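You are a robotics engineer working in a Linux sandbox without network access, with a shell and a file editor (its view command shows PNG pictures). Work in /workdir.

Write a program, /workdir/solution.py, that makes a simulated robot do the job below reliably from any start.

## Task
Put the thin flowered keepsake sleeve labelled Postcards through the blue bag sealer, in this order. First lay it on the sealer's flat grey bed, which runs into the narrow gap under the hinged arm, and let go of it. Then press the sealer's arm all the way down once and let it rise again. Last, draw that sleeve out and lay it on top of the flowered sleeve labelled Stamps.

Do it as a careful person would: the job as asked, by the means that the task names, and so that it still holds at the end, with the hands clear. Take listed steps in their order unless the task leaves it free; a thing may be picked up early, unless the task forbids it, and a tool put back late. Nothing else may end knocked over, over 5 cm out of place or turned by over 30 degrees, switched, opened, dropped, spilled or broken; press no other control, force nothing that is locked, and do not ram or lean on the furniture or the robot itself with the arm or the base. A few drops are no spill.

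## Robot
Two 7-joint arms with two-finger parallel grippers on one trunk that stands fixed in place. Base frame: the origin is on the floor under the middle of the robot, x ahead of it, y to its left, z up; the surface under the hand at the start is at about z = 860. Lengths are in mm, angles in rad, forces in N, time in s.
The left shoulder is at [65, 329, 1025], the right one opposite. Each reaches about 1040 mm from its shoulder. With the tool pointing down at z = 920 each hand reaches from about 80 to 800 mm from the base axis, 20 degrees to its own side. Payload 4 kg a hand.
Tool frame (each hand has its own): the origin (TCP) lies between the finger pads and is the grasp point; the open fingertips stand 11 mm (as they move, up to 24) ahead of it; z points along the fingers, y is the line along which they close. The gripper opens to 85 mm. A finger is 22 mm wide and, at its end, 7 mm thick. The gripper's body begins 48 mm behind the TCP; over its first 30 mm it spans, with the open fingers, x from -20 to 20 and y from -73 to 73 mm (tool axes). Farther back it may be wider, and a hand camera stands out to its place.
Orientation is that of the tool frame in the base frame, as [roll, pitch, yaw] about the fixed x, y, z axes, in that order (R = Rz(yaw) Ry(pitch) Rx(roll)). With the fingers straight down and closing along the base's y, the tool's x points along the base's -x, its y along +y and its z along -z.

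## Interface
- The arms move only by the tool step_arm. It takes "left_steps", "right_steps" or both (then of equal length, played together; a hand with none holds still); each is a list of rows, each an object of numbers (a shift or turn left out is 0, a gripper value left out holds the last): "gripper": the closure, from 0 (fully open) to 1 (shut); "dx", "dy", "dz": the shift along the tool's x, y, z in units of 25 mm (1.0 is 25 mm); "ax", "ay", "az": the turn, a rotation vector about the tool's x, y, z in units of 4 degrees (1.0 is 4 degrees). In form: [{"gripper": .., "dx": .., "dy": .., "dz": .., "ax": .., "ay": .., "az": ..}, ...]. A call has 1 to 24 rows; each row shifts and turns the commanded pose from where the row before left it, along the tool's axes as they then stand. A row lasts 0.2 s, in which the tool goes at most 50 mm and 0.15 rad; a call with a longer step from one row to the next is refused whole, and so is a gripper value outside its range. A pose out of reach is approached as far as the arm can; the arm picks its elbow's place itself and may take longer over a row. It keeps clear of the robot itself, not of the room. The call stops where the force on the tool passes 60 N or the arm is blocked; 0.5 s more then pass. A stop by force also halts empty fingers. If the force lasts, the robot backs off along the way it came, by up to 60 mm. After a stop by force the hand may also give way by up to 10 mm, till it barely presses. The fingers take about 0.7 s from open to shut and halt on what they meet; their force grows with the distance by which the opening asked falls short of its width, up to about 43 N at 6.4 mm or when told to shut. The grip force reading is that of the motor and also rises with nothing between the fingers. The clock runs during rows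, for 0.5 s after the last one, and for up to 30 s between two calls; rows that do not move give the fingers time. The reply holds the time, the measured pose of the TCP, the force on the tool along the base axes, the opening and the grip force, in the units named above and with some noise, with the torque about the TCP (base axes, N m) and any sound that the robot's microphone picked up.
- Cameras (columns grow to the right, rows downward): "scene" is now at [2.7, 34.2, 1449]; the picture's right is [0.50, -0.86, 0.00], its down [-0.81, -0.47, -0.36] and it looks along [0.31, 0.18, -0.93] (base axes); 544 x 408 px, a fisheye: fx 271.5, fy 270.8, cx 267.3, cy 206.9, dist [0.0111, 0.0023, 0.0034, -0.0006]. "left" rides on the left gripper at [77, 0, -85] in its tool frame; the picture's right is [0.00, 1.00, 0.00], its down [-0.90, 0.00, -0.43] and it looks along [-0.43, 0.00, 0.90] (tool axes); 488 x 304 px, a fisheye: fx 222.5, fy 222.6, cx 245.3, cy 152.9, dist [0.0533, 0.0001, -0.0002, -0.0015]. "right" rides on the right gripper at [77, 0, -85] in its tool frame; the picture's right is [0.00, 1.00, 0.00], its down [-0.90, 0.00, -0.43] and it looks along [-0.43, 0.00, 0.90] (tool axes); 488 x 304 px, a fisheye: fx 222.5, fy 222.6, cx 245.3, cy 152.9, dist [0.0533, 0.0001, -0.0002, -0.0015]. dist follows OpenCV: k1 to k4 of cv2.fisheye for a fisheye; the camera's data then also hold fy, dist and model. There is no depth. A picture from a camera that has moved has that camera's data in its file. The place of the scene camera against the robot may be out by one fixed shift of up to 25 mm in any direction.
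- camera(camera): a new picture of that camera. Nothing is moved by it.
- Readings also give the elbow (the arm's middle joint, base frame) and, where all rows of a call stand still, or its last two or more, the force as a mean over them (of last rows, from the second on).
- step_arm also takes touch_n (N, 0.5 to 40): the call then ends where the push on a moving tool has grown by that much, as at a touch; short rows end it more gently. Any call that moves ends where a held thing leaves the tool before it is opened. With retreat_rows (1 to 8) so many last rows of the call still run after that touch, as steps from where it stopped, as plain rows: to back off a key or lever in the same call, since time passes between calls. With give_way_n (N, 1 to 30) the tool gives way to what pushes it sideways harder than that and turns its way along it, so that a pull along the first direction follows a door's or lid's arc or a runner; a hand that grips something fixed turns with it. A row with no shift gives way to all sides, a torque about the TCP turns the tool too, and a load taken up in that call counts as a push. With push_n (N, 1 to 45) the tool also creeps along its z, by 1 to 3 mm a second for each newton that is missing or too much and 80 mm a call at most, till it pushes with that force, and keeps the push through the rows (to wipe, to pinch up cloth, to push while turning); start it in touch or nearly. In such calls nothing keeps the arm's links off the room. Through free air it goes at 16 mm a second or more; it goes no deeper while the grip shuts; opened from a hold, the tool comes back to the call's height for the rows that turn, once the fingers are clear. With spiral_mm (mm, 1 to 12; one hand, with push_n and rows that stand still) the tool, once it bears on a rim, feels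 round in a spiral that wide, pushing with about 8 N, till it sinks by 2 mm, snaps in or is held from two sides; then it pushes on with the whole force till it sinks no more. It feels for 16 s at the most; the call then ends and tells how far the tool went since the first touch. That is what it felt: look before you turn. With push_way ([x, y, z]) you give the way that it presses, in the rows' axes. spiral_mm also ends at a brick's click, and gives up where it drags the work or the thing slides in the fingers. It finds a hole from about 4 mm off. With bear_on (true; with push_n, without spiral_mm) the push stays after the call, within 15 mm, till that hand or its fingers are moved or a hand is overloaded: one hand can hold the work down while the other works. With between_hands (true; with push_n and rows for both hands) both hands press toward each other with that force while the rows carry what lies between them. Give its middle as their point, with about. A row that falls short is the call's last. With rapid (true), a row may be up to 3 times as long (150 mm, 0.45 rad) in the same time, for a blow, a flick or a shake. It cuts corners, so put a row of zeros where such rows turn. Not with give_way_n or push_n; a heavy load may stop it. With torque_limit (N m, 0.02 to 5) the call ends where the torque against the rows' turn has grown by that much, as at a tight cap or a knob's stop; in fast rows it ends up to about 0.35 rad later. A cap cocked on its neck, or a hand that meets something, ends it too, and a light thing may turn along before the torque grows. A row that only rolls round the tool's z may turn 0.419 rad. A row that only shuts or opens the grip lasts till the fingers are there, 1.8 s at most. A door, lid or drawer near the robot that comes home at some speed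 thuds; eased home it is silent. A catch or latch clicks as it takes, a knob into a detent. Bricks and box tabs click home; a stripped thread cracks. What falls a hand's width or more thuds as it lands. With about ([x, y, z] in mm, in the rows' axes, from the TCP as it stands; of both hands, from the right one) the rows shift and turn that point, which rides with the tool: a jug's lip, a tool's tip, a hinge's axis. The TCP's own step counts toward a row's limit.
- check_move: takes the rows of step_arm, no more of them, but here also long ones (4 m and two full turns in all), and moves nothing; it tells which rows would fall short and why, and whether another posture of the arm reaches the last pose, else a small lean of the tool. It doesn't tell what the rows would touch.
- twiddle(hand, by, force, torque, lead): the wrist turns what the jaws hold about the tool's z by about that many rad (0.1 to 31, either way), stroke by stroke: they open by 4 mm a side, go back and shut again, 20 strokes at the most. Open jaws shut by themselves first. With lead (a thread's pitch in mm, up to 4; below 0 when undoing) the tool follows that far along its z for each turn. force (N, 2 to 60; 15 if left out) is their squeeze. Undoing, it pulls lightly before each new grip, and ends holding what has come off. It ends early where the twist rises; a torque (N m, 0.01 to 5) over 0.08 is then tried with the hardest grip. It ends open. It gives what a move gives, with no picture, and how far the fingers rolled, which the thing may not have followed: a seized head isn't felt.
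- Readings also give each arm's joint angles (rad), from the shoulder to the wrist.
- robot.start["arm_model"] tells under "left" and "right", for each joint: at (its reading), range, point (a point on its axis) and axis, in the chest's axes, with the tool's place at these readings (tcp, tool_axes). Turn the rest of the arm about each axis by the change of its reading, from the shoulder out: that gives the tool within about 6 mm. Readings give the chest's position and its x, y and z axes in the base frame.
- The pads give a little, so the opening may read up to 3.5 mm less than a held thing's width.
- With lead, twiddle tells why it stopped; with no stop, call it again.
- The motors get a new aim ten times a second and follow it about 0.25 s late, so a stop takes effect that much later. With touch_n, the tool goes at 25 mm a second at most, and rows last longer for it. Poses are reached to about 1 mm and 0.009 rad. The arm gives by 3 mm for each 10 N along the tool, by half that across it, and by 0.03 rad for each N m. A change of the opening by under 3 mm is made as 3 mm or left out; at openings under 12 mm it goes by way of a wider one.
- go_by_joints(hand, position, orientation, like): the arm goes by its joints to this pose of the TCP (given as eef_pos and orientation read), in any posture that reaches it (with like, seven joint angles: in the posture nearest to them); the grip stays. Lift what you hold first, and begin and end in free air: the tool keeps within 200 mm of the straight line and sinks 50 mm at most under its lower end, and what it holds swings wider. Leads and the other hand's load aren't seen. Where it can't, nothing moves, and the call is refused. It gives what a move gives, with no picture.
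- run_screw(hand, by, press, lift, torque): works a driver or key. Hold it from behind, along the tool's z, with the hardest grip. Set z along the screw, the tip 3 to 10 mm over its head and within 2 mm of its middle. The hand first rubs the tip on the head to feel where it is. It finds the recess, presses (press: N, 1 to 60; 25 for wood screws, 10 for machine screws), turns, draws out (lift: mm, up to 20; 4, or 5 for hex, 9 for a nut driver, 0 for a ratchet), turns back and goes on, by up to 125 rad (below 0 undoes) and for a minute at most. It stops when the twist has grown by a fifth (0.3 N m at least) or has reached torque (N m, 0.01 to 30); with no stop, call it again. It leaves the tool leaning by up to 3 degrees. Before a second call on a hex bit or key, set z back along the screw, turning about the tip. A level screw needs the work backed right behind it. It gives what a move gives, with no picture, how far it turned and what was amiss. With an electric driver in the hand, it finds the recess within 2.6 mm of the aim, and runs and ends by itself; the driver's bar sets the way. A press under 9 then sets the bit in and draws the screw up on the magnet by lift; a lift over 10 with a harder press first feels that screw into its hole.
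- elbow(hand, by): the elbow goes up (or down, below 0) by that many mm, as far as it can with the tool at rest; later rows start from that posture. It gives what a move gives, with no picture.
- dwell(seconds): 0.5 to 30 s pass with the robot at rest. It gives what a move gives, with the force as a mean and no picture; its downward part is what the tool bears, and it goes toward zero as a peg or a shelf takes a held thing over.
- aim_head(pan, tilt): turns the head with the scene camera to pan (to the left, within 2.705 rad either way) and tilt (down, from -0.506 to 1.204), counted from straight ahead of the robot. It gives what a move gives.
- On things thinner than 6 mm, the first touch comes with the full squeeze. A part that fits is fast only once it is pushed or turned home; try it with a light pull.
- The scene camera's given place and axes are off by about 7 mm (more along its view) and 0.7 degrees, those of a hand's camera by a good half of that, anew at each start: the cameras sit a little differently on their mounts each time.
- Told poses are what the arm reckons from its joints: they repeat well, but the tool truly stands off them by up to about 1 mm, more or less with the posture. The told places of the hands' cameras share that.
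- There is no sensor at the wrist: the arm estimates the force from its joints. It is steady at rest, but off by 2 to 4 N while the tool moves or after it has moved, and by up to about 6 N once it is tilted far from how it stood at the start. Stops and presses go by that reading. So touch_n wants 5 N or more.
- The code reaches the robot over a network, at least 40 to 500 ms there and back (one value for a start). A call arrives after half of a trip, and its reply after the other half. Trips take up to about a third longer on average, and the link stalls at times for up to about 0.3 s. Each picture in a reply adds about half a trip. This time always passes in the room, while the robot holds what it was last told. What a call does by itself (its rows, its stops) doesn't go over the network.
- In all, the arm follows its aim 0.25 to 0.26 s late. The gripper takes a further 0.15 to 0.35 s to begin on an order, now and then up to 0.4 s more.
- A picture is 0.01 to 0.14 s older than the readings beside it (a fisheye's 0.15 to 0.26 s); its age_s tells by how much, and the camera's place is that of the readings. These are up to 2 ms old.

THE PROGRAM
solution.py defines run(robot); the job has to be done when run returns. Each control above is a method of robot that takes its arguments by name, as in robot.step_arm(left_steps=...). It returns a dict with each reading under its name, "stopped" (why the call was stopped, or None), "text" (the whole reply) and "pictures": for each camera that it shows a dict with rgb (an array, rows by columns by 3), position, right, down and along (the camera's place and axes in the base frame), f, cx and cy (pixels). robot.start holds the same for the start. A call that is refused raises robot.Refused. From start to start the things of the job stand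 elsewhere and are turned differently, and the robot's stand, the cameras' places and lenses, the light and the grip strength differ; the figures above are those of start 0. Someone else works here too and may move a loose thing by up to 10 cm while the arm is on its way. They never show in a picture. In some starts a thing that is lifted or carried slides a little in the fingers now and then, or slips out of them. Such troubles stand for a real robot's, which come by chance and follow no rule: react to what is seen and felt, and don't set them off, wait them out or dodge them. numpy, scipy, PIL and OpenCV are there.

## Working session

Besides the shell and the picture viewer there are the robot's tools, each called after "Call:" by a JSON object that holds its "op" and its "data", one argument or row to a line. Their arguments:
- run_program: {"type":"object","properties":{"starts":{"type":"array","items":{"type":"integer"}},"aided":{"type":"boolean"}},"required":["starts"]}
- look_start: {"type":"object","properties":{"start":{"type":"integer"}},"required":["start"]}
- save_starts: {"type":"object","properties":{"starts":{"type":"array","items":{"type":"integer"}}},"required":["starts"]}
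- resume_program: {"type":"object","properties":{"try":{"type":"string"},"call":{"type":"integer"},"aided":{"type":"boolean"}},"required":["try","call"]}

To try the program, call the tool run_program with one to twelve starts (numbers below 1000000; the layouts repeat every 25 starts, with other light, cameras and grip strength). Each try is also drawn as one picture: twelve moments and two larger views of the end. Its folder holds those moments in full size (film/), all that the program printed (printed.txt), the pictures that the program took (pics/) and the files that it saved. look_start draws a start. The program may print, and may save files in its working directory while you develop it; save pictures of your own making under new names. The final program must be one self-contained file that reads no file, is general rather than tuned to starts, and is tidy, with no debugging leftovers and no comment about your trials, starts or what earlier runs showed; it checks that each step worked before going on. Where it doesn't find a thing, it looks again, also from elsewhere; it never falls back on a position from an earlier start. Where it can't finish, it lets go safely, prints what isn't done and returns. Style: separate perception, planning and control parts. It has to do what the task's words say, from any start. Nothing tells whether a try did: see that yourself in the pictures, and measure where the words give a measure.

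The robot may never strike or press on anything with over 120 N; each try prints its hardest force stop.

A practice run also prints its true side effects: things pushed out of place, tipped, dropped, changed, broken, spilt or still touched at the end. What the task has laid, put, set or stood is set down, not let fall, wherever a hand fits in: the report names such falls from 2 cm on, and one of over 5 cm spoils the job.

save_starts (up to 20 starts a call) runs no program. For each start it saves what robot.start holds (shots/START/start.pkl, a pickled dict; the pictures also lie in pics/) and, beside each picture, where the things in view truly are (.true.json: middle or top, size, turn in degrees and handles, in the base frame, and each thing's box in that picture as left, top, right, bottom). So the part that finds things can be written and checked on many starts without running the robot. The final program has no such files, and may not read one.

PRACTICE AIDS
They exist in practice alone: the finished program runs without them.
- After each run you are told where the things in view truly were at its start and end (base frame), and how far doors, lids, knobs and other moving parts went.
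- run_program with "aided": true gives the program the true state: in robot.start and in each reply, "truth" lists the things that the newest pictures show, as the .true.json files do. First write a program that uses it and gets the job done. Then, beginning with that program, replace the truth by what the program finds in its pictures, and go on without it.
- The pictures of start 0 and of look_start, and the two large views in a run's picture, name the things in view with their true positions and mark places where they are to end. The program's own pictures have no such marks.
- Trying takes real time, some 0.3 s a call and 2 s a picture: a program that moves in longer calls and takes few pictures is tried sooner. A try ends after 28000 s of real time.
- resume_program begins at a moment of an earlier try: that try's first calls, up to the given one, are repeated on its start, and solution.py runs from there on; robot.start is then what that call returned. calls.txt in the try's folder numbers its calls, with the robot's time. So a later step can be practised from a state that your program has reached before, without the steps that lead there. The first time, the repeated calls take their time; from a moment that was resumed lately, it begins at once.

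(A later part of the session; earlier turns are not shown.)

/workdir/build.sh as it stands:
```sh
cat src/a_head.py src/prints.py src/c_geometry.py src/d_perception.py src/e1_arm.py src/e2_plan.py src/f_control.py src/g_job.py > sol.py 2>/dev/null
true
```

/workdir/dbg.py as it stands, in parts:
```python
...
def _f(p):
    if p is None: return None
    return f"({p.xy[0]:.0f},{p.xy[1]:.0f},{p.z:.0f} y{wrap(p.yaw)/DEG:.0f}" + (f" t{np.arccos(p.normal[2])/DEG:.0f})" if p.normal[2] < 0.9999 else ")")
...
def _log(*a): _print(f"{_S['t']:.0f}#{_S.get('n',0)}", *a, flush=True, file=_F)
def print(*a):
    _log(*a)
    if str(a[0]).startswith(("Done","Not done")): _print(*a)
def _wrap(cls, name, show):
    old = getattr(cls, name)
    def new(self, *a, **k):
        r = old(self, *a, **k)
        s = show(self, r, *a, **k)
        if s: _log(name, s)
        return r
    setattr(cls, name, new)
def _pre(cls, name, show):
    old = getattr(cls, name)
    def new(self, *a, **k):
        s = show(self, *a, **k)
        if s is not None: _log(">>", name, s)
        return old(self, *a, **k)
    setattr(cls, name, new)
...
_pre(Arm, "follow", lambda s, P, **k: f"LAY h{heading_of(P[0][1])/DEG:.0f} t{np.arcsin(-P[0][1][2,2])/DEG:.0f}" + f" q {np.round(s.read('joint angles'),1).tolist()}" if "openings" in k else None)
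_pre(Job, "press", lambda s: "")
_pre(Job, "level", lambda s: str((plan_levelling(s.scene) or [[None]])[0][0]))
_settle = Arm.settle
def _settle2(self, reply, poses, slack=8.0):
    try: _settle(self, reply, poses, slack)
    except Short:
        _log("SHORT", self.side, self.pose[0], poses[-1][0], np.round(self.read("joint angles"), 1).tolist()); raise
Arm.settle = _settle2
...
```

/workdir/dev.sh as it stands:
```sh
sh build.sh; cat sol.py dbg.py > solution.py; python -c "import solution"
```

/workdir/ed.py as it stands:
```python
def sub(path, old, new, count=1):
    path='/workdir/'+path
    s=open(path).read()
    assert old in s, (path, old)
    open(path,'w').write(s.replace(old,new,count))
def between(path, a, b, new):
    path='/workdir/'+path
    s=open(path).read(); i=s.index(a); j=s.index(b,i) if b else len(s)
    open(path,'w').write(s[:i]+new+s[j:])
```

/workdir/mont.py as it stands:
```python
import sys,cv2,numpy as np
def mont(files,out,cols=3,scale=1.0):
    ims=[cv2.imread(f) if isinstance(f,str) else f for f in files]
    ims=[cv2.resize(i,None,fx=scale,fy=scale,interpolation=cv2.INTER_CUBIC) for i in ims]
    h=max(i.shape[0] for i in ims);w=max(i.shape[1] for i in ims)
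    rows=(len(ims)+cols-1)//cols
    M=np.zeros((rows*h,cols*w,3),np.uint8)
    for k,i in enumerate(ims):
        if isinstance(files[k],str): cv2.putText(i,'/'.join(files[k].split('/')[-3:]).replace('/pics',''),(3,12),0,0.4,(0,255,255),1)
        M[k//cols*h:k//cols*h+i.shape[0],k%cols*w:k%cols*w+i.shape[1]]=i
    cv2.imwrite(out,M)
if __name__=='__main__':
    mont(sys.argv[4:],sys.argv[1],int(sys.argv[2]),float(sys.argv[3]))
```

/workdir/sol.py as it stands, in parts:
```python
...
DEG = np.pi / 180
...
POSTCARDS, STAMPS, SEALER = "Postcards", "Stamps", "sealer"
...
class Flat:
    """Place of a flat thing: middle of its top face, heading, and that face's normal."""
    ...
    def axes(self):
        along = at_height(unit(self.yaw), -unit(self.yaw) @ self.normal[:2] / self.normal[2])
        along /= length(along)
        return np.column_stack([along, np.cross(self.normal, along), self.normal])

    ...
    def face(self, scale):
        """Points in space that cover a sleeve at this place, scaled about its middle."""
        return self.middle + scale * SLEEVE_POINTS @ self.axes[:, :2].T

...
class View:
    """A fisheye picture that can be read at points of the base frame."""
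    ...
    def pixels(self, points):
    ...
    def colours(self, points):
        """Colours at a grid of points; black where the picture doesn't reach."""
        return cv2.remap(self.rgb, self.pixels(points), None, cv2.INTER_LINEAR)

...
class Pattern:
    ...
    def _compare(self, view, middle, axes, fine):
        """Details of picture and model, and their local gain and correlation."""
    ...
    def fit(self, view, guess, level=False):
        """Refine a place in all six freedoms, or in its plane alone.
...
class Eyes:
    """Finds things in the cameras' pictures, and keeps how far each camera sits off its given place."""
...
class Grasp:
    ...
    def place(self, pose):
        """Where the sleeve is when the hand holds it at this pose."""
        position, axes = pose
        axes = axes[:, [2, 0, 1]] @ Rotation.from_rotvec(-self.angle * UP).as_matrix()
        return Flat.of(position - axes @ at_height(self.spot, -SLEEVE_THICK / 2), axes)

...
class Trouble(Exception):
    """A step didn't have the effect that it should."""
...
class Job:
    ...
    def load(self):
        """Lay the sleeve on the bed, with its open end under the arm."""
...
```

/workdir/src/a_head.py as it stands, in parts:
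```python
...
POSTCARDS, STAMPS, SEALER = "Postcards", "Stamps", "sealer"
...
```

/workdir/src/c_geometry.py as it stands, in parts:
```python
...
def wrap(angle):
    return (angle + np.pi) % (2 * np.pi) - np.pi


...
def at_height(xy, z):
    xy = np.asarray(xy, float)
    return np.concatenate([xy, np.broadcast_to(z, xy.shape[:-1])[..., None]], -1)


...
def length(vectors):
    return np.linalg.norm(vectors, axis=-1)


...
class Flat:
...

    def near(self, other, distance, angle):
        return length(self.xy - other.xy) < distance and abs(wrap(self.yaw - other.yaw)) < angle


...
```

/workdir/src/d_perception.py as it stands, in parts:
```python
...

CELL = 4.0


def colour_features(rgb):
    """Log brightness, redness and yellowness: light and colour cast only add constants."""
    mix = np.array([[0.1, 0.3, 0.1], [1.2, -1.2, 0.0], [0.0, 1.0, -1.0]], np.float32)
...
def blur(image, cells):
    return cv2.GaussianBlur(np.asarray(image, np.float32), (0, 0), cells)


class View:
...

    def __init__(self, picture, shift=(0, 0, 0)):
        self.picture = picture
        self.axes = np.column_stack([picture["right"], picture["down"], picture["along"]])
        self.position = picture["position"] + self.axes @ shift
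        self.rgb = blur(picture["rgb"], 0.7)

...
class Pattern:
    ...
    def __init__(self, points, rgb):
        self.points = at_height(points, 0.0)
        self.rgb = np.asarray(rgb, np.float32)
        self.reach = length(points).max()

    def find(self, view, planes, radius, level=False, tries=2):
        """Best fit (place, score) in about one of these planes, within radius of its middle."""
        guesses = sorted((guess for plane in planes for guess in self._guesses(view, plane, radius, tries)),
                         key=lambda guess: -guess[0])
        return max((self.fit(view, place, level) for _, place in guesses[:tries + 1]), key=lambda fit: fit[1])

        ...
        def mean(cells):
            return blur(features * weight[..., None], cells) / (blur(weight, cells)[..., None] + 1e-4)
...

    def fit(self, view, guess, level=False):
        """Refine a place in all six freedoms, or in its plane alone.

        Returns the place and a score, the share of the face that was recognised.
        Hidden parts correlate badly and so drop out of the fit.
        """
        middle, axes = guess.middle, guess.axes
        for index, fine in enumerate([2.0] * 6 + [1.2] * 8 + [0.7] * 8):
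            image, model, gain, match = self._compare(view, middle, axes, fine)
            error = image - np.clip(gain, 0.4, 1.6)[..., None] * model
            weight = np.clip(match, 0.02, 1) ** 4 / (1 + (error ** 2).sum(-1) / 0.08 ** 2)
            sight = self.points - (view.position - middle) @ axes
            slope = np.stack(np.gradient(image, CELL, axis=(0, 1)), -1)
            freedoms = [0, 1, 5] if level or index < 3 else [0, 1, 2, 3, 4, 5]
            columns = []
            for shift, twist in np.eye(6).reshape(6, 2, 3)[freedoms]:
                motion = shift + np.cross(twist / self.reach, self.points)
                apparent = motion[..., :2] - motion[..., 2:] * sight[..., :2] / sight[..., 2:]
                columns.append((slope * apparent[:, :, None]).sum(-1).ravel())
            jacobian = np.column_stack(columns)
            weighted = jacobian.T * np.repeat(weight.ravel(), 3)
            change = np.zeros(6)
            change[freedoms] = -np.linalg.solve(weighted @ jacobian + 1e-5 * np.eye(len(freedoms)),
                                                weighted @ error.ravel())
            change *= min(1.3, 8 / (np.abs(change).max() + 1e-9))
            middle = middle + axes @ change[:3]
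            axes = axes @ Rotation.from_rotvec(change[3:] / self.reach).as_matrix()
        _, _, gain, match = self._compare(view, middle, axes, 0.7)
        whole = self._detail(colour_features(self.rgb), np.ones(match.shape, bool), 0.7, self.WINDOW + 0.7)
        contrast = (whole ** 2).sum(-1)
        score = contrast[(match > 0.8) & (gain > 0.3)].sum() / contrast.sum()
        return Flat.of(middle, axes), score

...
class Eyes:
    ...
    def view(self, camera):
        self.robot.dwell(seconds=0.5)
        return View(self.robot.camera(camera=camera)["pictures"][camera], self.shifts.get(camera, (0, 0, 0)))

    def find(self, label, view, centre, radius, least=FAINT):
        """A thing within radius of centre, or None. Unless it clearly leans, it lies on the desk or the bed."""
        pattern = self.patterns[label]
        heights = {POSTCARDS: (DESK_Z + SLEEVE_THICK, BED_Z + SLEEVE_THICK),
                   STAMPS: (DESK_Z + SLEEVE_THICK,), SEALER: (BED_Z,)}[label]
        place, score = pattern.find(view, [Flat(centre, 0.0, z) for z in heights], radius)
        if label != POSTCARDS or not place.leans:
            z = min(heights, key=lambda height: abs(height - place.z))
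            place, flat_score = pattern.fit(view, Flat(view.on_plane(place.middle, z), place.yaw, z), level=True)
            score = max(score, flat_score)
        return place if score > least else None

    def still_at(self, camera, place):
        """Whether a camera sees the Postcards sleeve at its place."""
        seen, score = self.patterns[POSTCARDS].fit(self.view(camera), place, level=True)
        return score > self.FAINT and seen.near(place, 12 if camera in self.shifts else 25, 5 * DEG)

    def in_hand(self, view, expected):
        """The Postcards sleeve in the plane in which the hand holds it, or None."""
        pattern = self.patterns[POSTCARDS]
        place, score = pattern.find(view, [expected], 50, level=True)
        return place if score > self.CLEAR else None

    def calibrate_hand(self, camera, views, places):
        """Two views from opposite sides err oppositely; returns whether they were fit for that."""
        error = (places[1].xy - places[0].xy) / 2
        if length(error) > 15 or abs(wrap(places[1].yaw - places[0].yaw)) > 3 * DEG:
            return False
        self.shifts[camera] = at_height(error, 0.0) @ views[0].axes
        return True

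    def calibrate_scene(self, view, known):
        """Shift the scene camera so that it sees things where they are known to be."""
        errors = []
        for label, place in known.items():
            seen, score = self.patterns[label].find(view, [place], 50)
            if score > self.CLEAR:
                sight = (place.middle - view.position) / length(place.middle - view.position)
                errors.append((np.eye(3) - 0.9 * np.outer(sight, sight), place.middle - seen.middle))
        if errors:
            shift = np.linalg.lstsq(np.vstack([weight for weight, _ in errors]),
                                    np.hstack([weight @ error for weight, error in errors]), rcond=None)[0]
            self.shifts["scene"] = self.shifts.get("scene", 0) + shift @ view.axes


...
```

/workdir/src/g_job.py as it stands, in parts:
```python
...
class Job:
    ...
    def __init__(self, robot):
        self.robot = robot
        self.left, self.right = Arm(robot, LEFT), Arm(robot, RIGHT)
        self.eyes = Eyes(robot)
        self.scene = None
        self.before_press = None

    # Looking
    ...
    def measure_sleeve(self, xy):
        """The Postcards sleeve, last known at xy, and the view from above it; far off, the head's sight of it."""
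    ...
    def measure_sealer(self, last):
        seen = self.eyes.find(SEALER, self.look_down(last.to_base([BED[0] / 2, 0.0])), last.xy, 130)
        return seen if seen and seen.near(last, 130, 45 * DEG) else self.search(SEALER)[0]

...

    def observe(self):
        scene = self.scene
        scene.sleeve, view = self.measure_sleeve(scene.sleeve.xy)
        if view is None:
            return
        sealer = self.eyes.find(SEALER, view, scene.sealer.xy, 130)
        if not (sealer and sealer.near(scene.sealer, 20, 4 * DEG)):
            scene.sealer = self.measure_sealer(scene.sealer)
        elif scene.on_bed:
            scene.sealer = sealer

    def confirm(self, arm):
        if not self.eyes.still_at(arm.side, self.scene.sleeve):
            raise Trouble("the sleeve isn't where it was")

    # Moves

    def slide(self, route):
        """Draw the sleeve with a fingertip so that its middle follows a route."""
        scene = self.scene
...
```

Call:
{"op": "resume_program", "data": {
  "try": "034_start65",
  "call": 141
}}

```text
start 65: the program ran to its end; ended at 208 s after 2 calls; force stops 0; side effects: sleeve is still touched; picture: runs/037_start65/film.png
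truly, at the start (base frame, mm): keepsake sleeve middle [305.0, 132.0, 861.0], turned -5.0 degrees; bag sealer bed top [490.0, 145.0, 910.0], turned 90.0 degrees; bag sealer arm middle [560.0, 151.0, 976.0], turned to -0.0 degrees (shut 0.0, open 16.0); keepsake sleeve middle [535.0, -143.0, 861.0], turned 78.0 degrees; bag sealer timer dial middle [506.0, -5.0, 884.0], turned to 0.0 degrees (shut 0.0, open 120.0); bag sealer middle [482.0, 130.0, 902.0], turned -90.0 degrees; slide viewer power switch middle [495.0, -380.0, 909.0], turned to -0.0 degrees (shut 0.0, open 40.0)
truly, at the end (base frame, mm): keepsake sleeve middle [434.0, 152.0, 911.0], turned -86.0 degrees; bag sealer arm middle [560.0, 151.0, 976.0], turned to -0.0 degrees (shut 0.0, open 16.0); keepsake sleeve middle [535.0, -143.0, 861.0], turned 78.0 degrees; bag sealer middle [482.0, 130.0, 902.0], turned -90.0 degrees; bag sealer timer dial middle [506.0, -5.0, 884.0], turned to 0.0 degrees (shut 0.0, open 120.0); photo slide middle [350.0, -600.0, 865.0], turned -90.0 degrees; photo slide middle [410.0, -600.0, 865.0], turned -90.0 degrees; photo slide middle [350.0, -660.0, 865.0], turned -90.0 degrees; slide viewer focus dial middle [492.0, -465.0, 903.0], turned to 0.0 degrees (shut 0.0, open 180.0); slide tray middle [380.0, -660.0, 866.0], turned 90.0 degrees; photo slide middle [410.0, -660.0, 865.0], turned -90.0 degrees; photo slide middle [350.0, -720.0, 865.0], turned -90.0 degrees; slide viewer power switch middle [495.0, -380.0, 909.0], turned to -0.0 degrees (shut 0.0, open 40.0); photo slide middle [410.0, -720.0, 865.0], turned -90.0 degrees; bag sealer cord middle [739.0, 137.0, 875.0]; slide viewer middle [590.0, -430.0, 945.0], turned -90.0 degrees
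truly, parts that move: bag sealer arm turns from 0 (shut) to 16 (open) degrees: -0 at the start, -0 to -0 on the way, -0 at the end; bag sealer timer dial turns from 0 (shut) to 120 (open) degrees: 0 at the start, 0 to 0 on the way, 0 at the end; slide viewer power switch turns from 0 (shut) to 40 (open) degrees: -0 at the start, -0 to -0 on the way, -0 at the end; slide viewer focus dial turns from 0 (shut) to 180 (open) degrees: 0 at the start, 0 to 0 on the way, 0 at the end
```

```bash
cd /workdir && cat > t_close.py <<'E'
from sol import *
import pickle
from mont import mont
E=Eyes(None);P=E.patterns[POSTCARDS]
ims=[]
for d,pl,sh in (('035_start52',Flat(np.array([189.,116]),-90*DEG,863),(4,1,0)),('036_start53',Flat(np.array([346.,88]),-53*DEG,913),(-2,4,2)),('037_start65',Flat(np.array([436.,153]),3*DEG,913),(0,1,1))):
    pic=pickle.load(open(f'runs/{d}/close.pkl','rb'));v=View(pic,sh)
    seen,score=P.fit(v,pl,level=True);print(d,seen.xy,seen.yaw/DEG,score)
    im=pic['rgb'][...,::-1].copy()
    for q in v.pixels(pl.face(1.0)): cv2.circle(im,tuple(map(int,q)),1,(0,255,0),-1)
    r=v.colours(P.points@seen.axes.T+seen.middle)
    _,_,g,m=P._compare(v,seen.middle,seen.axes,0.7)
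    up=lambda a:cv2.resize(np.uint8(np.clip(a,0,255)).swapaxes(0,1)[::-1],None,fx=5,fy=5,interpolation=0)
    ims+= [im,np.vstack([np.hstack([up(r)[...,::-1],up(P.rgb)[...,::-1]]),np.hstack([up(np.repeat(m[...,None],3,-1)*255),up(np.repeat(g[...,None],3,-1)*255)])])]
mont(ims,'v/close.png',2)
E
python t_close.py
```

```text
035_start52 [187.83689304 121.76807409] -90.2755098719682 0.2116918
036_start53 [358.2992465   81.08751665] -52.771622169153694 0.3094961
037_start65 [436.12303735 158.54885168] 4.031300714681631 0.18388833
```

View /workdir/v/close.png

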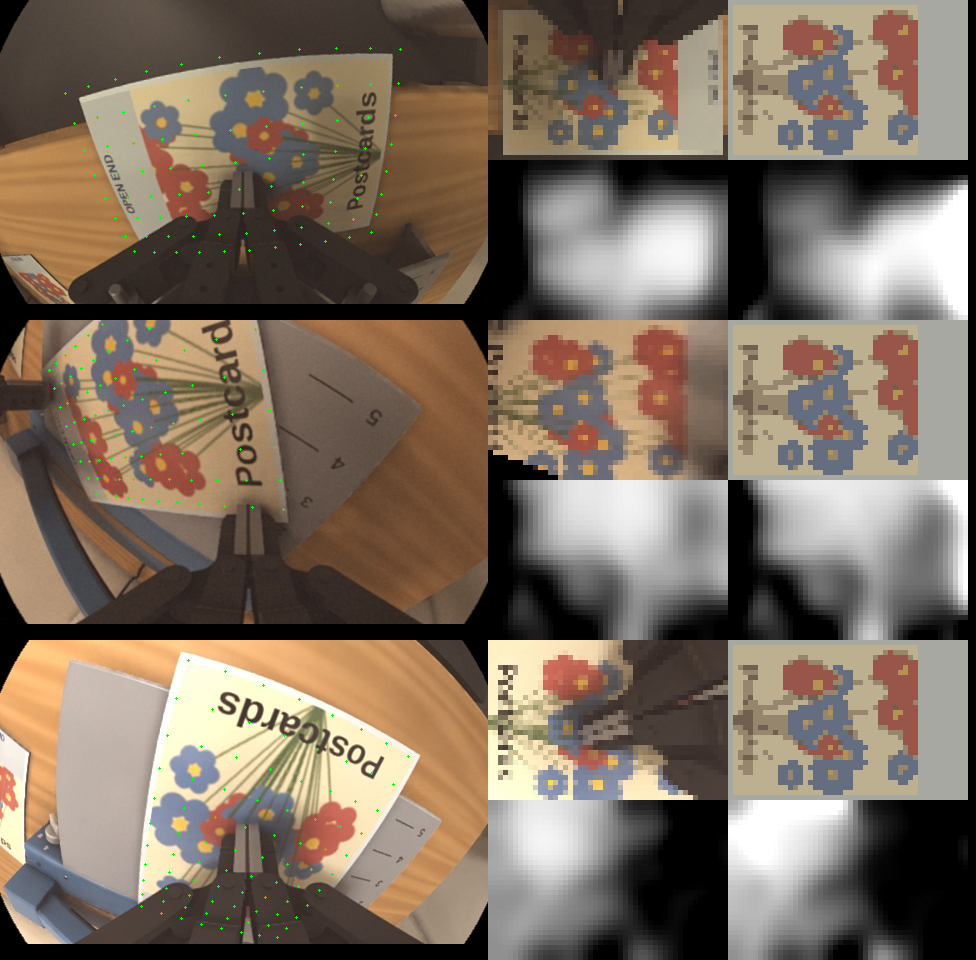

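```bash
cd /workdir && python - <<'E'
from ed import *
sub('src/d_perception.py','''CELL = 4.0
''','''CELL = 4.0

# What a fit may change, out of the shifts along and the turns about a face's x, y and z.
IN_PLANE, PARALLEL, FREE = [0, 1, 5], [0, 1, 2, 5], [0, 1, 2, 3, 4, 5]
''')
sub('src/d_perception.py','''    def __init__(self, picture, shift=(0, 0, 0)):''','''    def __init__(self, picture, shift=(0, 0, 0), soften=0.7):''')
sub('src/d_perception.py','''blur(picture["rgb"], 0.7)''','''blur(picture["rgb"], soften)''')
sub('src/d_perception.py','''radius, level=False, tries=2):''','''radius, freedoms=FREE, tries=2):''')
sub('src/d_perception.py','''self.fit(view, place, level) for''','''self.fit(view, place, freedoms) for''')
sub('src/d_perception.py','''    def fit(self, view, guess, level=False):
        """Refine a place in all six freedoms, or in its plane alone.
''','''    def fit(self, view, guess, freedoms):
        """Refine a place in these freedoms.
''')
sub('src/d_perception.py','''            freedoms = [0, 1, 5] if level or index < 3 else [0, 1, 2, 3, 4, 5]
''','''            free = IN_PLANE if index < 3 else freedoms
''')
sub('src/d_perception.py','''reshape(6, 2, 3)[freedoms]''','''reshape(6, 2, 3)[free]''')
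sub('src/d_perception.py','''            change[freedoms] = -np.linalg.solve(weighted @ jacobian + 1e-5 * np.eye(len(freedoms)),
                                                weighted @ error.ravel())
''','''            change[free] = -np.linalg.solve(weighted @ jacobian + 1e-5 * np.eye(len(free)), weighted @ error.ravel())
''')
sub('src/d_perception.py','''place.yaw, z), level=True)''','''place.yaw, z), IN_PLANE)''')
sub('src/d_perception.py','''place, level=True)''','''place, PARALLEL)''')
sub('src/d_perception.py','''50, level=True)''','''50, IN_PLANE)''')
E
sh build.sh; cat > t_close.py <<'E'
from sol import *
import pickle
E=Eyes(None);P=E.patterns[POSTCARDS]
for d,pl,sh in (('035_start52',Flat(np.array([189.,116]),-90*DEG,863),(4,1,0)),('036_start53',Flat(np.array([346.,88]),-53*DEG,913),(-2,4,2)),('037_start65',Flat(np.array([436.,153]),3*DEG,913),(0,1,1))):
    pic=pickle.load(open(f'runs/{d}/close.pkl','rb'))
    for so in (0.7,2,3):
      for s in (sh,(0,0,0)):
        v=View(pic,s,so);seen,score=P.fit(v,pl,PARALLEL);print(d,so,s,(seen.middle-pl.middle).round(1),'cam',((pl.middle-seen.middle)@v.axes+s).round(1),round((seen.yaw-pl.yaw)/DEG,1),round(score,2))
E
python t_close.py
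```

```text
035_start52 0.7 (4, 1, 0) [ 3.   2.3 -8.7] cam [ 1.4  2.3 -9. ] 0.7 0.62
035_start52 0.7 (0, 0, 0) [ 1.6 -1.6 -9.1] cam [ 1.4  2.3 -9. ] 0.7 0.62
035_start52 2 (4, 1, 0) [ 3.   2.3 -8.7] cam [ 1.4  2.3 -9. ] 0.7 0.63
035_start52 2 (0, 0, 0) [ 1.6 -1.6 -9.1] cam [ 1.4  2.3 -9. ] 0.7 0.63
035_start52 3 (4, 1, 0) [ 3.   2.3 -8.8] cam [ 1.4  2.3 -9.1] 0.7 0.63
035_start52 3 (0, 0, 0) [ 1.6 -1.6 -9.2] cam [ 1.4  2.3 -9.1] 0.7 0.63
036_start53 0.7 (-2, 4, 2) [-3.5  3.8 12.1] cam [-2.5 -1.1 14.1] -0.1 0.97
036_start53 0.7 (0, 0, 0) [-8.3  3.5 11.2] cam [-2.5 -1.1 14.1] -0.1 0.97
036_start53 2 (-2, 4, 2) [-3.6  3.8 12.1] cam [-2.5 -1.1 14.2] -0.2 0.99
036_start53 2 (0, 0, 0) [-8.4  3.5 11.2] cam [-2.5 -1.1 14.2] -0.2 0.99
036_start53 3 (-2, 4, 2) [-3.7  3.8 12.2] cam [-2.5 -1.  14.3] -0.3 0.98
036_start53 3 (0, 0, 0) [-8.5  3.5 11.3] cam [-2.5 -1.  14.3] -0.3 0.98
037_start65 0.7 (0, 1, 1) [-3.4 -1.3 10.6] cam [-0.1 -0.3 12.1] 0.4 0.47
037_start65 0.7 (0, 0, 0) [-4.6 -1.8 11.1] cam [-0.1 -0.3 12.1] 0.4 0.47
037_start65 2 (0, 1, 1) [-3.4 -1.3 10.6] cam [-0.1 -0.3 12.1] 0.4 0.48
037_start65 2 (0, 0, 0) [-4.7 -1.8 11.1] cam [-0.1 -0.3 12.1] 0.4 0.48
037_start65 3 (0, 1, 1) [-3.4 -1.3 10.5] cam [-0.  -0.3 12.1] 0.5 0.48
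037_start65 3 (0, 0, 0) [-4.6 -1.8 11. ] cam [-0.  -0.3 12.1] 0.5 0.48
```

```bash
cd /workdir && python - <<'E'
from ed import *
sub('src/d_perception.py','''    def __init__(self, picture, shift=(0, 0, 0), soften=0.7):''','''    def __init__(self, picture, shift=(0, 0, 0)):''')
sub('src/d_perception.py','''blur(picture["rgb"], soften)''','''blur(picture["rgb"], 0.7)''')
between('src/d_perception.py','    def calibrate_hand(','    def calibrate_scene(','''    def calibrate_hand(self, camera, views, places):
        """Shift a hand's camera by two views of the sleeve from opposite sides; returns whether they were fit for that.

        Sideways the views err oppositely, and the sleeve's height is known.
        """
        seen = [self.patterns[POSTCARDS].fit(view, place, PARALLEL)[0] for view, place in zip(views, places)]
        middle = at_height((seen[0].xy + seen[1].xy) / 2, places[0].z)
        shifts = np.array([(middle - place.middle) @ view.axes for view, place in zip(views, seen)])
        if not seen[0].near(seen[1], 40, 3 * DEG) or length(shifts[0] - shifts[1]) > 10:
            return False
        self.shifts[camera] = shifts.mean(0)
        return True

''')
sub('src/c_geometry.py','''    def near(self, other, distance, angle):''','''    def toward(self, other, share):
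        shift, turn = other.xy - self.xy, wrap(other.yaw - self.yaw)
        return replace(self, xy=self.xy + share * shift, yaw=self.yaw + share * turn)

    def near(self, other, distance, angle):''')
between('src/g_job.py','    def observe(self):','    # Moves','''    def observe(self):
        """Measure the sleeve anew. The sealer's place is a running mean, unless it has clearly moved."""
        scene = self.scene
        scene.sleeve, view = self.measure_sleeve(scene.sleeve.xy)
        if view is None:
            return
        seen = self.eyes.find(SEALER, view, scene.sealer.xy, 130)
        if not (seen and seen.near(scene.sealer, 15, 3 * DEG)):
            seen = self.measure_sealer(scene.sealer)
        scene.sealer = scene.sealer.toward(seen, 0.25) if seen.near(scene.sealer, 15, 3 * DEG) else seen

    def confirm(self, arm):
        """Check from close by that the sleeve is in place, unless the view from above has just disproved this check."""
        sleeve, doubted, self.doubted = self.scene.sleeve, self.doubted, None
        if not (doubted and doubted.near(sleeve, 4, 2 * DEG) or self.eyes.still_at(arm.side, sleeve)):
            self.doubted = sleeve
            raise Trouble("the sleeve isn't where it was")

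''')
sub('src/g_job.py','''        self.before_press = None
''','''        self.doubted = None  # the sleeve's place that a close look last failed to confirm
        self.before_press = None  # a view of the handle, kept once it has been pressed
''')
sub('dbg.py','''_pre(Job, "press", lambda s: "")''','''_pre(Job, "press", lambda s: "")
def _still(self, camera, place):
    seen, score = self.patterns[POSTCARDS].fit(self.view(camera), place, PARALLEL)
    _log("still", camera, (seen.middle - place.middle).round(1).tolist(), f"{wrap(seen.yaw-place.yaw)/DEG:.1f} {score:.2f}")
    return score > self.FAINT and seen.near(place, 12 if camera in self.shifts else 25, 5 * DEG)
Eyes.still_at = _still
_wrap(Eyes, "find", lambda s, r, label, *a: f"sealer {_f(r)}" if label == SEALER else None)''')
E
sh dev.sh; awk 'length>120{print FILENAME":"FNR": "length}' src/*.py; grep -n "still_at" -A4 src/d_perception.py
```

```text
219:    def still_at(self, camera, place):
220-        """Whether a camera sees the Postcards sleeve at its place."""
221-        seen, score = self.patterns[POSTCARDS].fit(self.view(camera), place, PARALLEL)
222-        return score > self.FAINT and seen.near(place, 12 if camera in self.shifts else 25, 5 * DEG)
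223-
```

Call:
{"op": "run_program", "data": {
  "starts": [52,53,65,70],
  "aided": true
}}

```text
start 52: the program ran to its end; ended at 366 s after 247 calls; force stops 0; side effects: none; picture: runs/038_start52/film.png
truly, at the start (base frame, mm): keepsake sleeve middle [190.0, 118.0, 861.0], turned -180.0 degrees; bag sealer bed top [390.0, 145.0, 910.0], turned 90.0 degrees; bag sealer arm middle [460.0, 151.0, 976.0], turned to -0.0 degrees (shut 0.0, open 16.0); keepsake sleeve middle [393.0, -226.0, 861.0], turned 101.0 degrees; bag sealer middle [382.0, 130.0, 902.0], turned -90.0 degrees; bag sealer timer dial middle [406.0, -5.0, 884.0], turned to 0.0 degrees (shut 0.0, open 120.0); bag sealer cord middle [639.0, 137.0, 875.0]; slide viewer power switch middle [395.0, -380.0, 909.0], turned to -0.0 degrees (shut 0.0, open 40.0); bag sealer plug middle [738.0, 130.0, 970.0], turned -90.0 degrees; slide viewer middle [490.0, -430.0, 945.0], turned -90.0 degrees
truly, at the end (base frame, mm): keepsake sleeve middle [398.0, -225.0, 864.0], turned -85.0 degrees; bag sealer bed top [390.0, 145.0, 910.0], turned 90.0 degrees; bag sealer arm middle [460.0, 151.0, 976.0], turned to -0.0 degrees (shut 0.0, open 16.0); keepsake sleeve middle [393.0, -226.0, 861.0], turned 101.0 degrees; slide viewer focus dial middle [392.0, -465.0, 903.0], turned to 0.0 degrees (shut 0.0, open 180.0); photo slide middle [310.0, -600.0, 865.0], turned -90.0 degrees; slide viewer power switch middle [395.0, -380.0, 909.0], turned to -0.0 degrees (shut 0.0, open 40.0); photo slide middle [250.0, -600.0, 865.0], turned -90.0 degrees; slide viewer middle [490.0, -430.0, 945.0], turned -90.0 degrees; photo slide middle [310.0, -660.0, 865.0], turned -90.0 degrees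; slide tray middle [280.0, -660.0, 866.0], turned 90.0 degrees; photo slide middle [250.0, -660.0, 865.0], turned -90.0 degrees; photo slide middle [310.0, -720.0, 865.0], turned -90.0 degrees; photo slide middle [250.0, -720.0, 865.0], turned -90.0 degrees; bag sealer middle [382.0, 130.0, 902.0], turned -90.0 degrees; brass bangle middle [240.0, -870.0, 866.0], turned 90.0 degrees
truly, parts that move: bag sealer arm turns from 0 (shut) to 16 (open) degrees: -0 at the start, -0 to 14.7 on the way, -0 at the end; bag sealer timer dial turns from 0 (shut) to 120 (open) degrees: 0 at the start, 0 to 0 on the way, 0 at the end; slide viewer power switch turns from 0 (shut) to 40 (open) degrees: -0 at the start, -0 to -0 on the way, -0 at the end; slide viewer focus dial turns from 0 (shut) to 180 (open) degrees: 0 at the start, 0 to 0 on the way, 0 at the end
Done.

start 53: the program ran to its end; ended at 383 s after 281 calls; force stops 0; side effects: none; picture: runs/038_start53/film.png
truly, at the start (base frame, mm): keepsake sleeve middle [200.0, 136.0, 861.0], turned -173.0 degrees; bag sealer bed top [390.0, 95.0, 910.0], turned 90.0 degrees; bag sealer arm middle [460.0, 101.0, 976.0], turned to -0.0 degrees (shut 0.0, open 16.0); keepsake sleeve middle [334.0, -272.0, 861.0], turned 76.0 degrees; bag sealer timer dial middle [406.0, -55.0, 884.0], turned to 0.0 degrees (shut 0.0, open 120.0); bag sealer middle [382.0, 80.0, 902.0], turned -90.0 degrees; slide viewer power switch middle [395.0, -430.0, 909.0], turned to -0.0 degrees (shut 0.0, open 40.0); bag sealer cord middle [639.0, 86.0, 875.0]; slide viewer middle [490.0, -480.0, 945.0], turned -90.0 degrees; bag sealer plug middle [738.0, 80.0, 970.0], turned -90.0 degrees; slide viewer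 focus dial middle [392.0, -515.0, 903.0], turned to 0.0 degrees (shut 0.0, open 180.0)
truly, at the end (base frame, mm): keepsake sleeve middle [344.0, -273.0, 864.0], turned -103.0 degrees; bag sealer bed top [390.0, 95.0, 910.0], turned 90.0 degrees; bag sealer arm middle [460.0, 101.0, 976.0], turned to -0.0 degrees (shut 0.0, open 16.0); keepsake sleeve middle [334.0, -273.0, 861.0], turned 76.0 degrees; slide viewer focus dial middle [392.0, -515.0, 903.0], turned to 0.0 degrees (shut 0.0, open 180.0); slide viewer power switch middle [395.0, -430.0, 909.0], turned to -0.0 degrees (shut 0.0, open 40.0); slide viewer middle [490.0, -480.0, 945.0], turned -90.0 degrees; photo slide middle [310.0, -650.0, 865.0], turned -90.0 degrees; photo slide middle [250.0, -650.0, 865.0], turned -90.0 degrees; photo slide middle [310.0, -710.0, 865.0], turned -90.0 degrees; slide tray middle [280.0, -710.0, 866.0], turned 90.0 degrees; photo slide middle [250.0, -710.0, 865.0], turned -90.0 degrees; photo slide middle [310.0, -770.0, 865.0], turned -90.0 degrees; photo slide middle [250.0, -770.0, 865.0], turned -90.0 degrees; slide viewer plug middle [738.0, -600.0, 970.0], turned -90.0 degrees; bag sealer middle [383.0, 80.0, 902.0], turned -90.0 degrees
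truly, parts that move: bag sealer arm turns from 0 (shut) to 16 (open) degrees: -0 at the start, -0 to 14.6 on the way, -0 at the end; bag sealer timer dial turns from 0 (shut) to 120 (open) degrees: 0 at the start, 0 to 0 on the way, 0 at the end; slide viewer power switch turns from 0 (shut) to 40 (open) degrees: -0 at the start, -0 to -0 on the way, -0 at the end; slide viewer focus dial turns from 0 (shut) to 180 (open) degrees: 0 at the start, 0 to 0 on the way, 0 at the end
Done.

start 65: the program ran to its end; ended at 346 s after 227 calls; force stops 0; side effects: none; picture: runs/038_start65/film.png
truly, at the start (base frame, mm): keepsake sleeve middle [305.0, 132.0, 861.0], turned -5.0 degrees; bag sealer bed top [490.0, 145.0, 910.0], turned 90.0 degrees; bag sealer arm middle [560.0, 151.0, 976.0], turned to -0.0 degrees (shut 0.0, open 16.0); keepsake sleeve middle [535.0, -143.0, 861.0], turned 78.0 degrees; bag sealer timer dial middle [506.0, -5.0, 884.0], turned to 0.0 degrees (shut 0.0, open 120.0); bag sealer middle [482.0, 130.0, 902.0], turned -90.0 degrees; slide viewer power switch middle [495.0, -380.0, 909.0], turned to -0.0 degrees (shut 0.0, open 40.0)
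truly, at the end (base frame, mm): keepsake sleeve middle [526.0, -145.0, 864.0], turned 9.0 degrees; bag sealer bed top [490.0, 145.0, 910.0], turned 90.0 degrees; bag sealer arm middle [560.0, 151.0, 976.0], turned to -0.0 degrees (shut 0.0, open 16.0); keepsake sleeve middle [535.0, -143.0, 861.0], turned 78.0 degrees; photo slide middle [350.0, -600.0, 865.0], turned -90.0 degrees; photo slide middle [410.0, -600.0, 865.0], turned -90.0 degrees; slide viewer focus dial middle [492.0, -465.0, 903.0], turned to 0.0 degrees (shut 0.0, open 180.0); photo slide middle [350.0, -660.0, 865.0], turned -90.0 degrees; slide tray middle [380.0, -660.0, 866.0], turned 90.0 degrees; photo slide middle [410.0, -660.0, 865.0], turned -90.0 degrees; slide viewer power switch middle [495.0, -380.0, 909.0], turned to -0.0 degrees (shut 0.0, open 40.0); photo slide middle [350.0, -720.0, 865.0], turned -90.0 degrees; photo slide middle [410.0, -720.0, 865.0], turned -90.0 degrees; slide viewer middle [590.0, -430.0, 945.0], turned -90.0 degrees; brass bangle middle [340.0, -870.0, 866.0], turned 90.0 degrees; bag sealer middle [482.0, 130.0, 902.0], turned -90.0 degrees
truly, parts that move: bag sealer arm turns from 0 (shut) to 16 (open) degrees: -0 at the start, -0 to 14.7 on the way, -0 at the end; bag sealer timer dial turns from 0 (shut) to 120 (open) degrees: 0 at the start, 0 to 0 on the way, 0 at the end; slide viewer power switch turns from 0 (shut) to 40 (open) degrees: -0 at the start, -0 to -0 on the way, -0 at the end; slide viewer focus dial turns from 0 (shut) to 180 (open) degrees: 0 at the start, 0 to 0 on the way, 0 at the end
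Done.

start 70: the program ran to its end; ended at 404 s after 276 calls; force stops 0; side effects: none; picture: runs/038_start70/film.png
truly, at the start (base frame, mm): keepsake sleeve middle [242.0, 157.0, 861.0], turned -179.0 degrees; bag sealer bed top [440.0, 145.0, 910.0], turned 90.0 degrees; bag sealer arm middle [510.0, 151.0, 976.0], turned to -0.0 degrees (shut 0.0, open 16.0); keepsake sleeve middle [401.0, -197.0, 861.0], turned 86.0 degrees; bag sealer timer dial middle [456.0, -5.0, 884.0], turned to 0.0 degrees (shut 0.0, open 120.0); bag sealer middle [432.0, 130.0, 902.0], turned -90.0 degrees; slide viewer power switch middle [445.0, -380.0, 909.0], turned to -0.0 degrees (shut 0.0, open 40.0); slide viewer middle [540.0, -430.0, 945.0], turned -90.0 degrees
truly, at the end (base frame, mm): keepsake sleeve middle [398.0, -197.0, 864.0], turned -94.0 degrees; bag sealer bed top [440.0, 145.0, 910.0], turned 90.0 degrees; bag sealer arm middle [510.0, 151.0, 976.0], turned to -0.0 degrees (shut 0.0, open 16.0); keepsake sleeve middle [401.0, -197.0, 861.0], turned 86.0 degrees; slide viewer focus dial middle [442.0, -465.0, 903.0], turned to 0.0 degrees (shut 0.0, open 180.0); photo slide middle [300.0, -600.0, 865.0], turned -90.0 degrees; photo slide middle [360.0, -600.0, 865.0], turned -90.0 degrees; slide tray middle [330.0, -660.0, 866.0], turned 90.0 degrees; photo slide middle [300.0, -660.0, 865.0], turned -90.0 degrees; photo slide middle [360.0, -660.0, 865.0], turned -90.0 degrees; slide viewer power switch middle [445.0, -380.0, 909.0], turned to -0.0 degrees (shut 0.0, open 40.0); photo slide middle [300.0, -720.0, 865.0], turned -90.0 degrees; photo slide middle [360.0, -720.0, 865.0], turned -90.0 degrees; slide viewer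 middle [540.0, -430.0, 945.0], turned -90.0 degrees; bag sealer middle [432.0, 130.0, 902.0], turned -90.0 degrees; brass bangle middle [290.0, -870.0, 866.0], turned 90.0 degrees
truly, parts that move: bag sealer arm turns from 0 (shut) to 16 (open) degrees: -0 at the start, -0 to 14.6 on the way, -0 at the end; bag sealer timer dial turns from 0 (shut) to 120 (open) degrees: 0 at the start, 0 to 0 on the way, 0 at the end; slide viewer power switch turns from 0 (shut) to 40 (open) degrees: -0 at the start, -0 to -0 on the way, -0 at the end; slide viewer focus dial turns from 0 (shut) to 180 (open) degrees: 0 at the start, 0 to 0 on the way, 0 at the end
Done.
```

```bash
cd /workdir; for d in runs/038*; do echo == $d; grep -E 'calib|Trouble' $d/log.txt | cut -c1-120; grep 'find sealer' $d/log.txt | awk '{printf "%s%s ", $4,$5}' | sed 's/,910//g'; echo; grep still $d/log.txt | cut -d' ' -f4- | tr '\n' ';'; echo; done
```

```text
== runs/038_start52
41#29 calibrate_scene {'left': array([ 4.,  3., -7.]), 'scene': array([  0., -13.,  -8.])}
(440,139y0) (459,145y1) (456,146y1) None (459,143y1) (460,147y1) (459,143y0) (459,143y1) (459,144y1) (459,144y1) (460,144y0) (460,144y0) (460,144y0) (460,148y1) 
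[2.2, 0.6, -1.6] 0.2 0.60;[0.3, 3.1, 0.1] 0.1 0.97;[0.6, 1.4, -1.7] -0.4 0.57;[2.2, 0.6, -1.2] 0.2 0.95;[1.5, 1.7, -0.7] 0.1 0.95;[1.5, 2.0, -1.2] 0.6 0.95;[-1.0, 1.8, -2.0] 0.7 0.42;[1.5, -0.1, -0.1] -0.1 0.96;[0.2, 1.6, -2.5] 0.3 0.50;[0.9, -1.4, 1.1] -0.0 0.95;
== runs/038_start53
44#36 calibrate_scene {'left': array([-2., -1., 16.]), 'scene': array([-14., -22.,  -2.])}
119#92 Trouble: the sleeve isn't where it was.
(432,76y1) (459,92y-0) (457,92y-1) None (459,92y-0) (458,95y-0) (459,91y-1) (459,91y-0) (458,91y-1) (459,92y-0) (459,92y-0) (459,92y-1) (459,92y-1) (459,91y-1) (458,97y0) 
[0.9, -1.3, -1.2] 0.1 0.70;[-0.1, 0.3, -0.0] -0.0 0.98;[-16.3, 0.7, 11.8] 4.1 0.00;[2.3, 0.8, -0.9] 0.2 0.95;[0.9, -0.5, -1.6] -0.2 0.48;[2.1, 0.0, -1.0] 0.3 0.89;[2.1, 0.4, -1.7] 0.5 0.95;[1.1, -1.5, -1.1] 0.5 0.44;[1.7, 0.7, -0.6] -0.0 0.95;[1.1, -0.4, -0.9] 0.1 0.53;[-0.2, 0.1, -0.1] 0.0 0.97;
== runs/038_start65
45#35 calibrate_scene {'left': array([-0., -3., 13.]), 'scene': array([-19.,   7.,   4.])}
(571,125y-1) (560,142y-0) (560,143y-0) (559,145y-0) (560,143y-0) (560,142y-0) (561,142y-0) (560,142y-0) (560,142y-1) (560,142y-1) (560,142y-1) (560,148y-0) 
[-0.8, 0.8, -1.5] 0.3 0.89;[-0.4, 1.5, -0.5] 0.1 1.00;[-0.6, 0.4, -1.5] 0.2 0.79;[2.1, -0.6, -1.3] 0.3 0.96;[0.4, 0.6, -1.4] 0.2 0.86;[-1.1, 0.8, -2.1] 0.2 0.45;[0.3, 0.6, -0.9] -0.3 0.94;[0.9, 0.3, -2.0] 0.2 0.39;[0.2, -1.2, 0.1] -0.0 0.88;
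== runs/038_start70
52#38 calibrate_scene {'left': array([ 1., -2., -5.]), 'scene': array([15., -8., -5.])}
(494,154y-1) (508,144y-0) (506,143y-0) (506,148y-0) (505,149y0) (507,147y0) (507,143y-0) (507,143y-0) (507,144y-0) (508,143y-0) (508,144y-0) (508,143y-0) (508,143y-0) (508,143y-0) (507,150y0) 
[0.6, -0.4, -2.1] -0.1 0.69;[0.6, -0.8, -2.1] -0.1 0.59;[-0.2, 1.0, -0.5] -0.1 0.98;[0.8, 0.3, -2.0] -0.5 0.62;[1.9, 0.6, -2.0] 0.0 0.93;[1.7, 0.8, -1.8] -0.0 0.97;[1.3, 0.0, -2.4] 0.1 0.89;[0.4, 0.4, -2.2] 0.3 0.43;[0.4, 0.2, -1.9] 0.3 0.44;[1.4, 0.4, -0.6] -0.1 0.96;[0.9, -0.2, -1.8] 0.1 0.49;[0.6, -1.1, 0.4] 0.0 0.93;
```

```bash
cd /workdir && grep -v 'swing\|find sealer' runs/038_start65/log.txt | tail -18 | cut -c1-140; cat t_lay.py | head -30; head -20 t_plan.py
```

```text
263#194 stamps_moved False (534,-144,863 y168)
263#194 >> carry_to_stamps 
289#203 still left [0.2, -1.2, 0.1] -0.0 0.88
297#206 pinch w 2.9 q [-0.8, 1.0, -0.2, 1.9, 2.3, -1.5, -1.9]
312#212     TRUE keepsa(521,-146,1003 y100 t24)
312#212 in_hand None expected (517,-146,1005 y100 t24)
314#214     TRUE keepsa(521,-146,1002 y100 t24)
314#214 find stamps None
314#214 find stamps (538,-143,863 y168)
314#214 stamps_moved False (534,-144,863 y168)
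318#216 >> follow LAY h10 t26 q [1.3, 0.9, -0.1, 1.5, -1.8, -1.3, -0.8]
344#225     TRUE keepsa(526,-145,864 y99 t0)
344#225 search ('Postcards',) ['(528,-147,863 y99)']
344#225 observe (528,-147,863 y99) sealer (560,144,910 y-0)
345#227 find stamps None
345#227 stamps_moved False (534,-144,863 y168)
345#227 Done.
345#227 end
from t_plan import *
for s in range(25):
  sc=scene_of(s);o=f'{s:2d}'
  for y in (0.,np.pi/2):
    t1=time.time()
    g=square_grasp(sc,y)
    st=g.approach(plan_bed_overhang(sc,y))
    Ls=plan_layings(sc,g,st)
    if not Ls: o+=' none';continue
    l=Ls[0];h=heading_of(l.lower[0][1])
    P=interpolate(l.carry,15,.1);ask=abs(wrap(2*(h-g.angle-sc.stamps.yaw)))/2/DEG
    o+=f' | {"".join("AB"[k.flipped] for k in Ls)} h{h/DEG:.0f} t{tilt_of(l.lower[0][1])/DEG:.0f} ask{ask:.0f} z{l.carry[0][0][2]-910:.0f} c{heading_of(l.carry[1][1])/DEG:.0f},{tilt_of(l.carry[1][1])/DEG:.0f}'
    if y==0: o+=f' room {sc.headroom(*hand_spheres(P)):.0f} {sc.headroom(g.carried(P)):.0f} {sc.headroom(*hand_spheres(l.lower,30)):.0f} w{LEFT.wrist_room(interpolate(st+l.carry+l.finish,20,.05),l.flipped):.2f} {time.time()-t1:.1f}s'
  print(o)
import warnings,time;warnings.simplefilter('ignore')
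from sol import *
import lib
np.set_printoptions(precision=0,suppress=True)
def scene_of(s):
    T=lib.truth(s);S=sorted([t for t in T if t['name']=='keepsake sleeve'],key=lambda t:-t['centre'][1])
    sealer=Flat(np.array([t for t in T if t['name']=='bag sealer bed'][0]['top'][:2])+[70,0],0.,910.)
    F=[Flat(np.array(t['centre'][:2]),(t['yaw']+90)*DEG,863.) for t in S]
    return Scene(Flat(np.array([sealer.xy[0]-310,100.]),0.),sealer,F[1],F[0])
if __name__=='__main__':
  for s in range(25):
    sc=scene_of(s);t0=time.time()
    pl=plan_desk_overhang(sc)
    if pl is None: print(s,'no station',sc.sleeve.yaw/DEG);continue
    route=plan_route(sc,pl.xy);sl=plan_slide(sc,LEFT,route)
    sc.sleeve=pl;G=desk_grasps(sc,pl,desk_stations(sc));g=ranked(G)[0]
    B=plan_bed_places(sc,g)
    o=f'{s} E{sc.edge.xy[0]:.0f} yaw{wrap(pl.yaw)/DEG:.0f} at{pl.xy} d{sc.depth(pl.xy):.0f} via{route[1]} tip{sl[0][0][0][:2] if sl else None} pull{pull_back(sc,pl):.0f} spot{g.spot} h{wrap(g.angle+pl.yaw)/DEG:.0f} tcp{pl.to_base(g.spot)} sc{max(a for a,_ in G):.0f}'
    if B: o+=f' | bed{sc.sealer.to_local(B[0].xy)} h{wrap(g.angle+B[0].yaw)/DEG:.0f}'
    t1=time.time()
```

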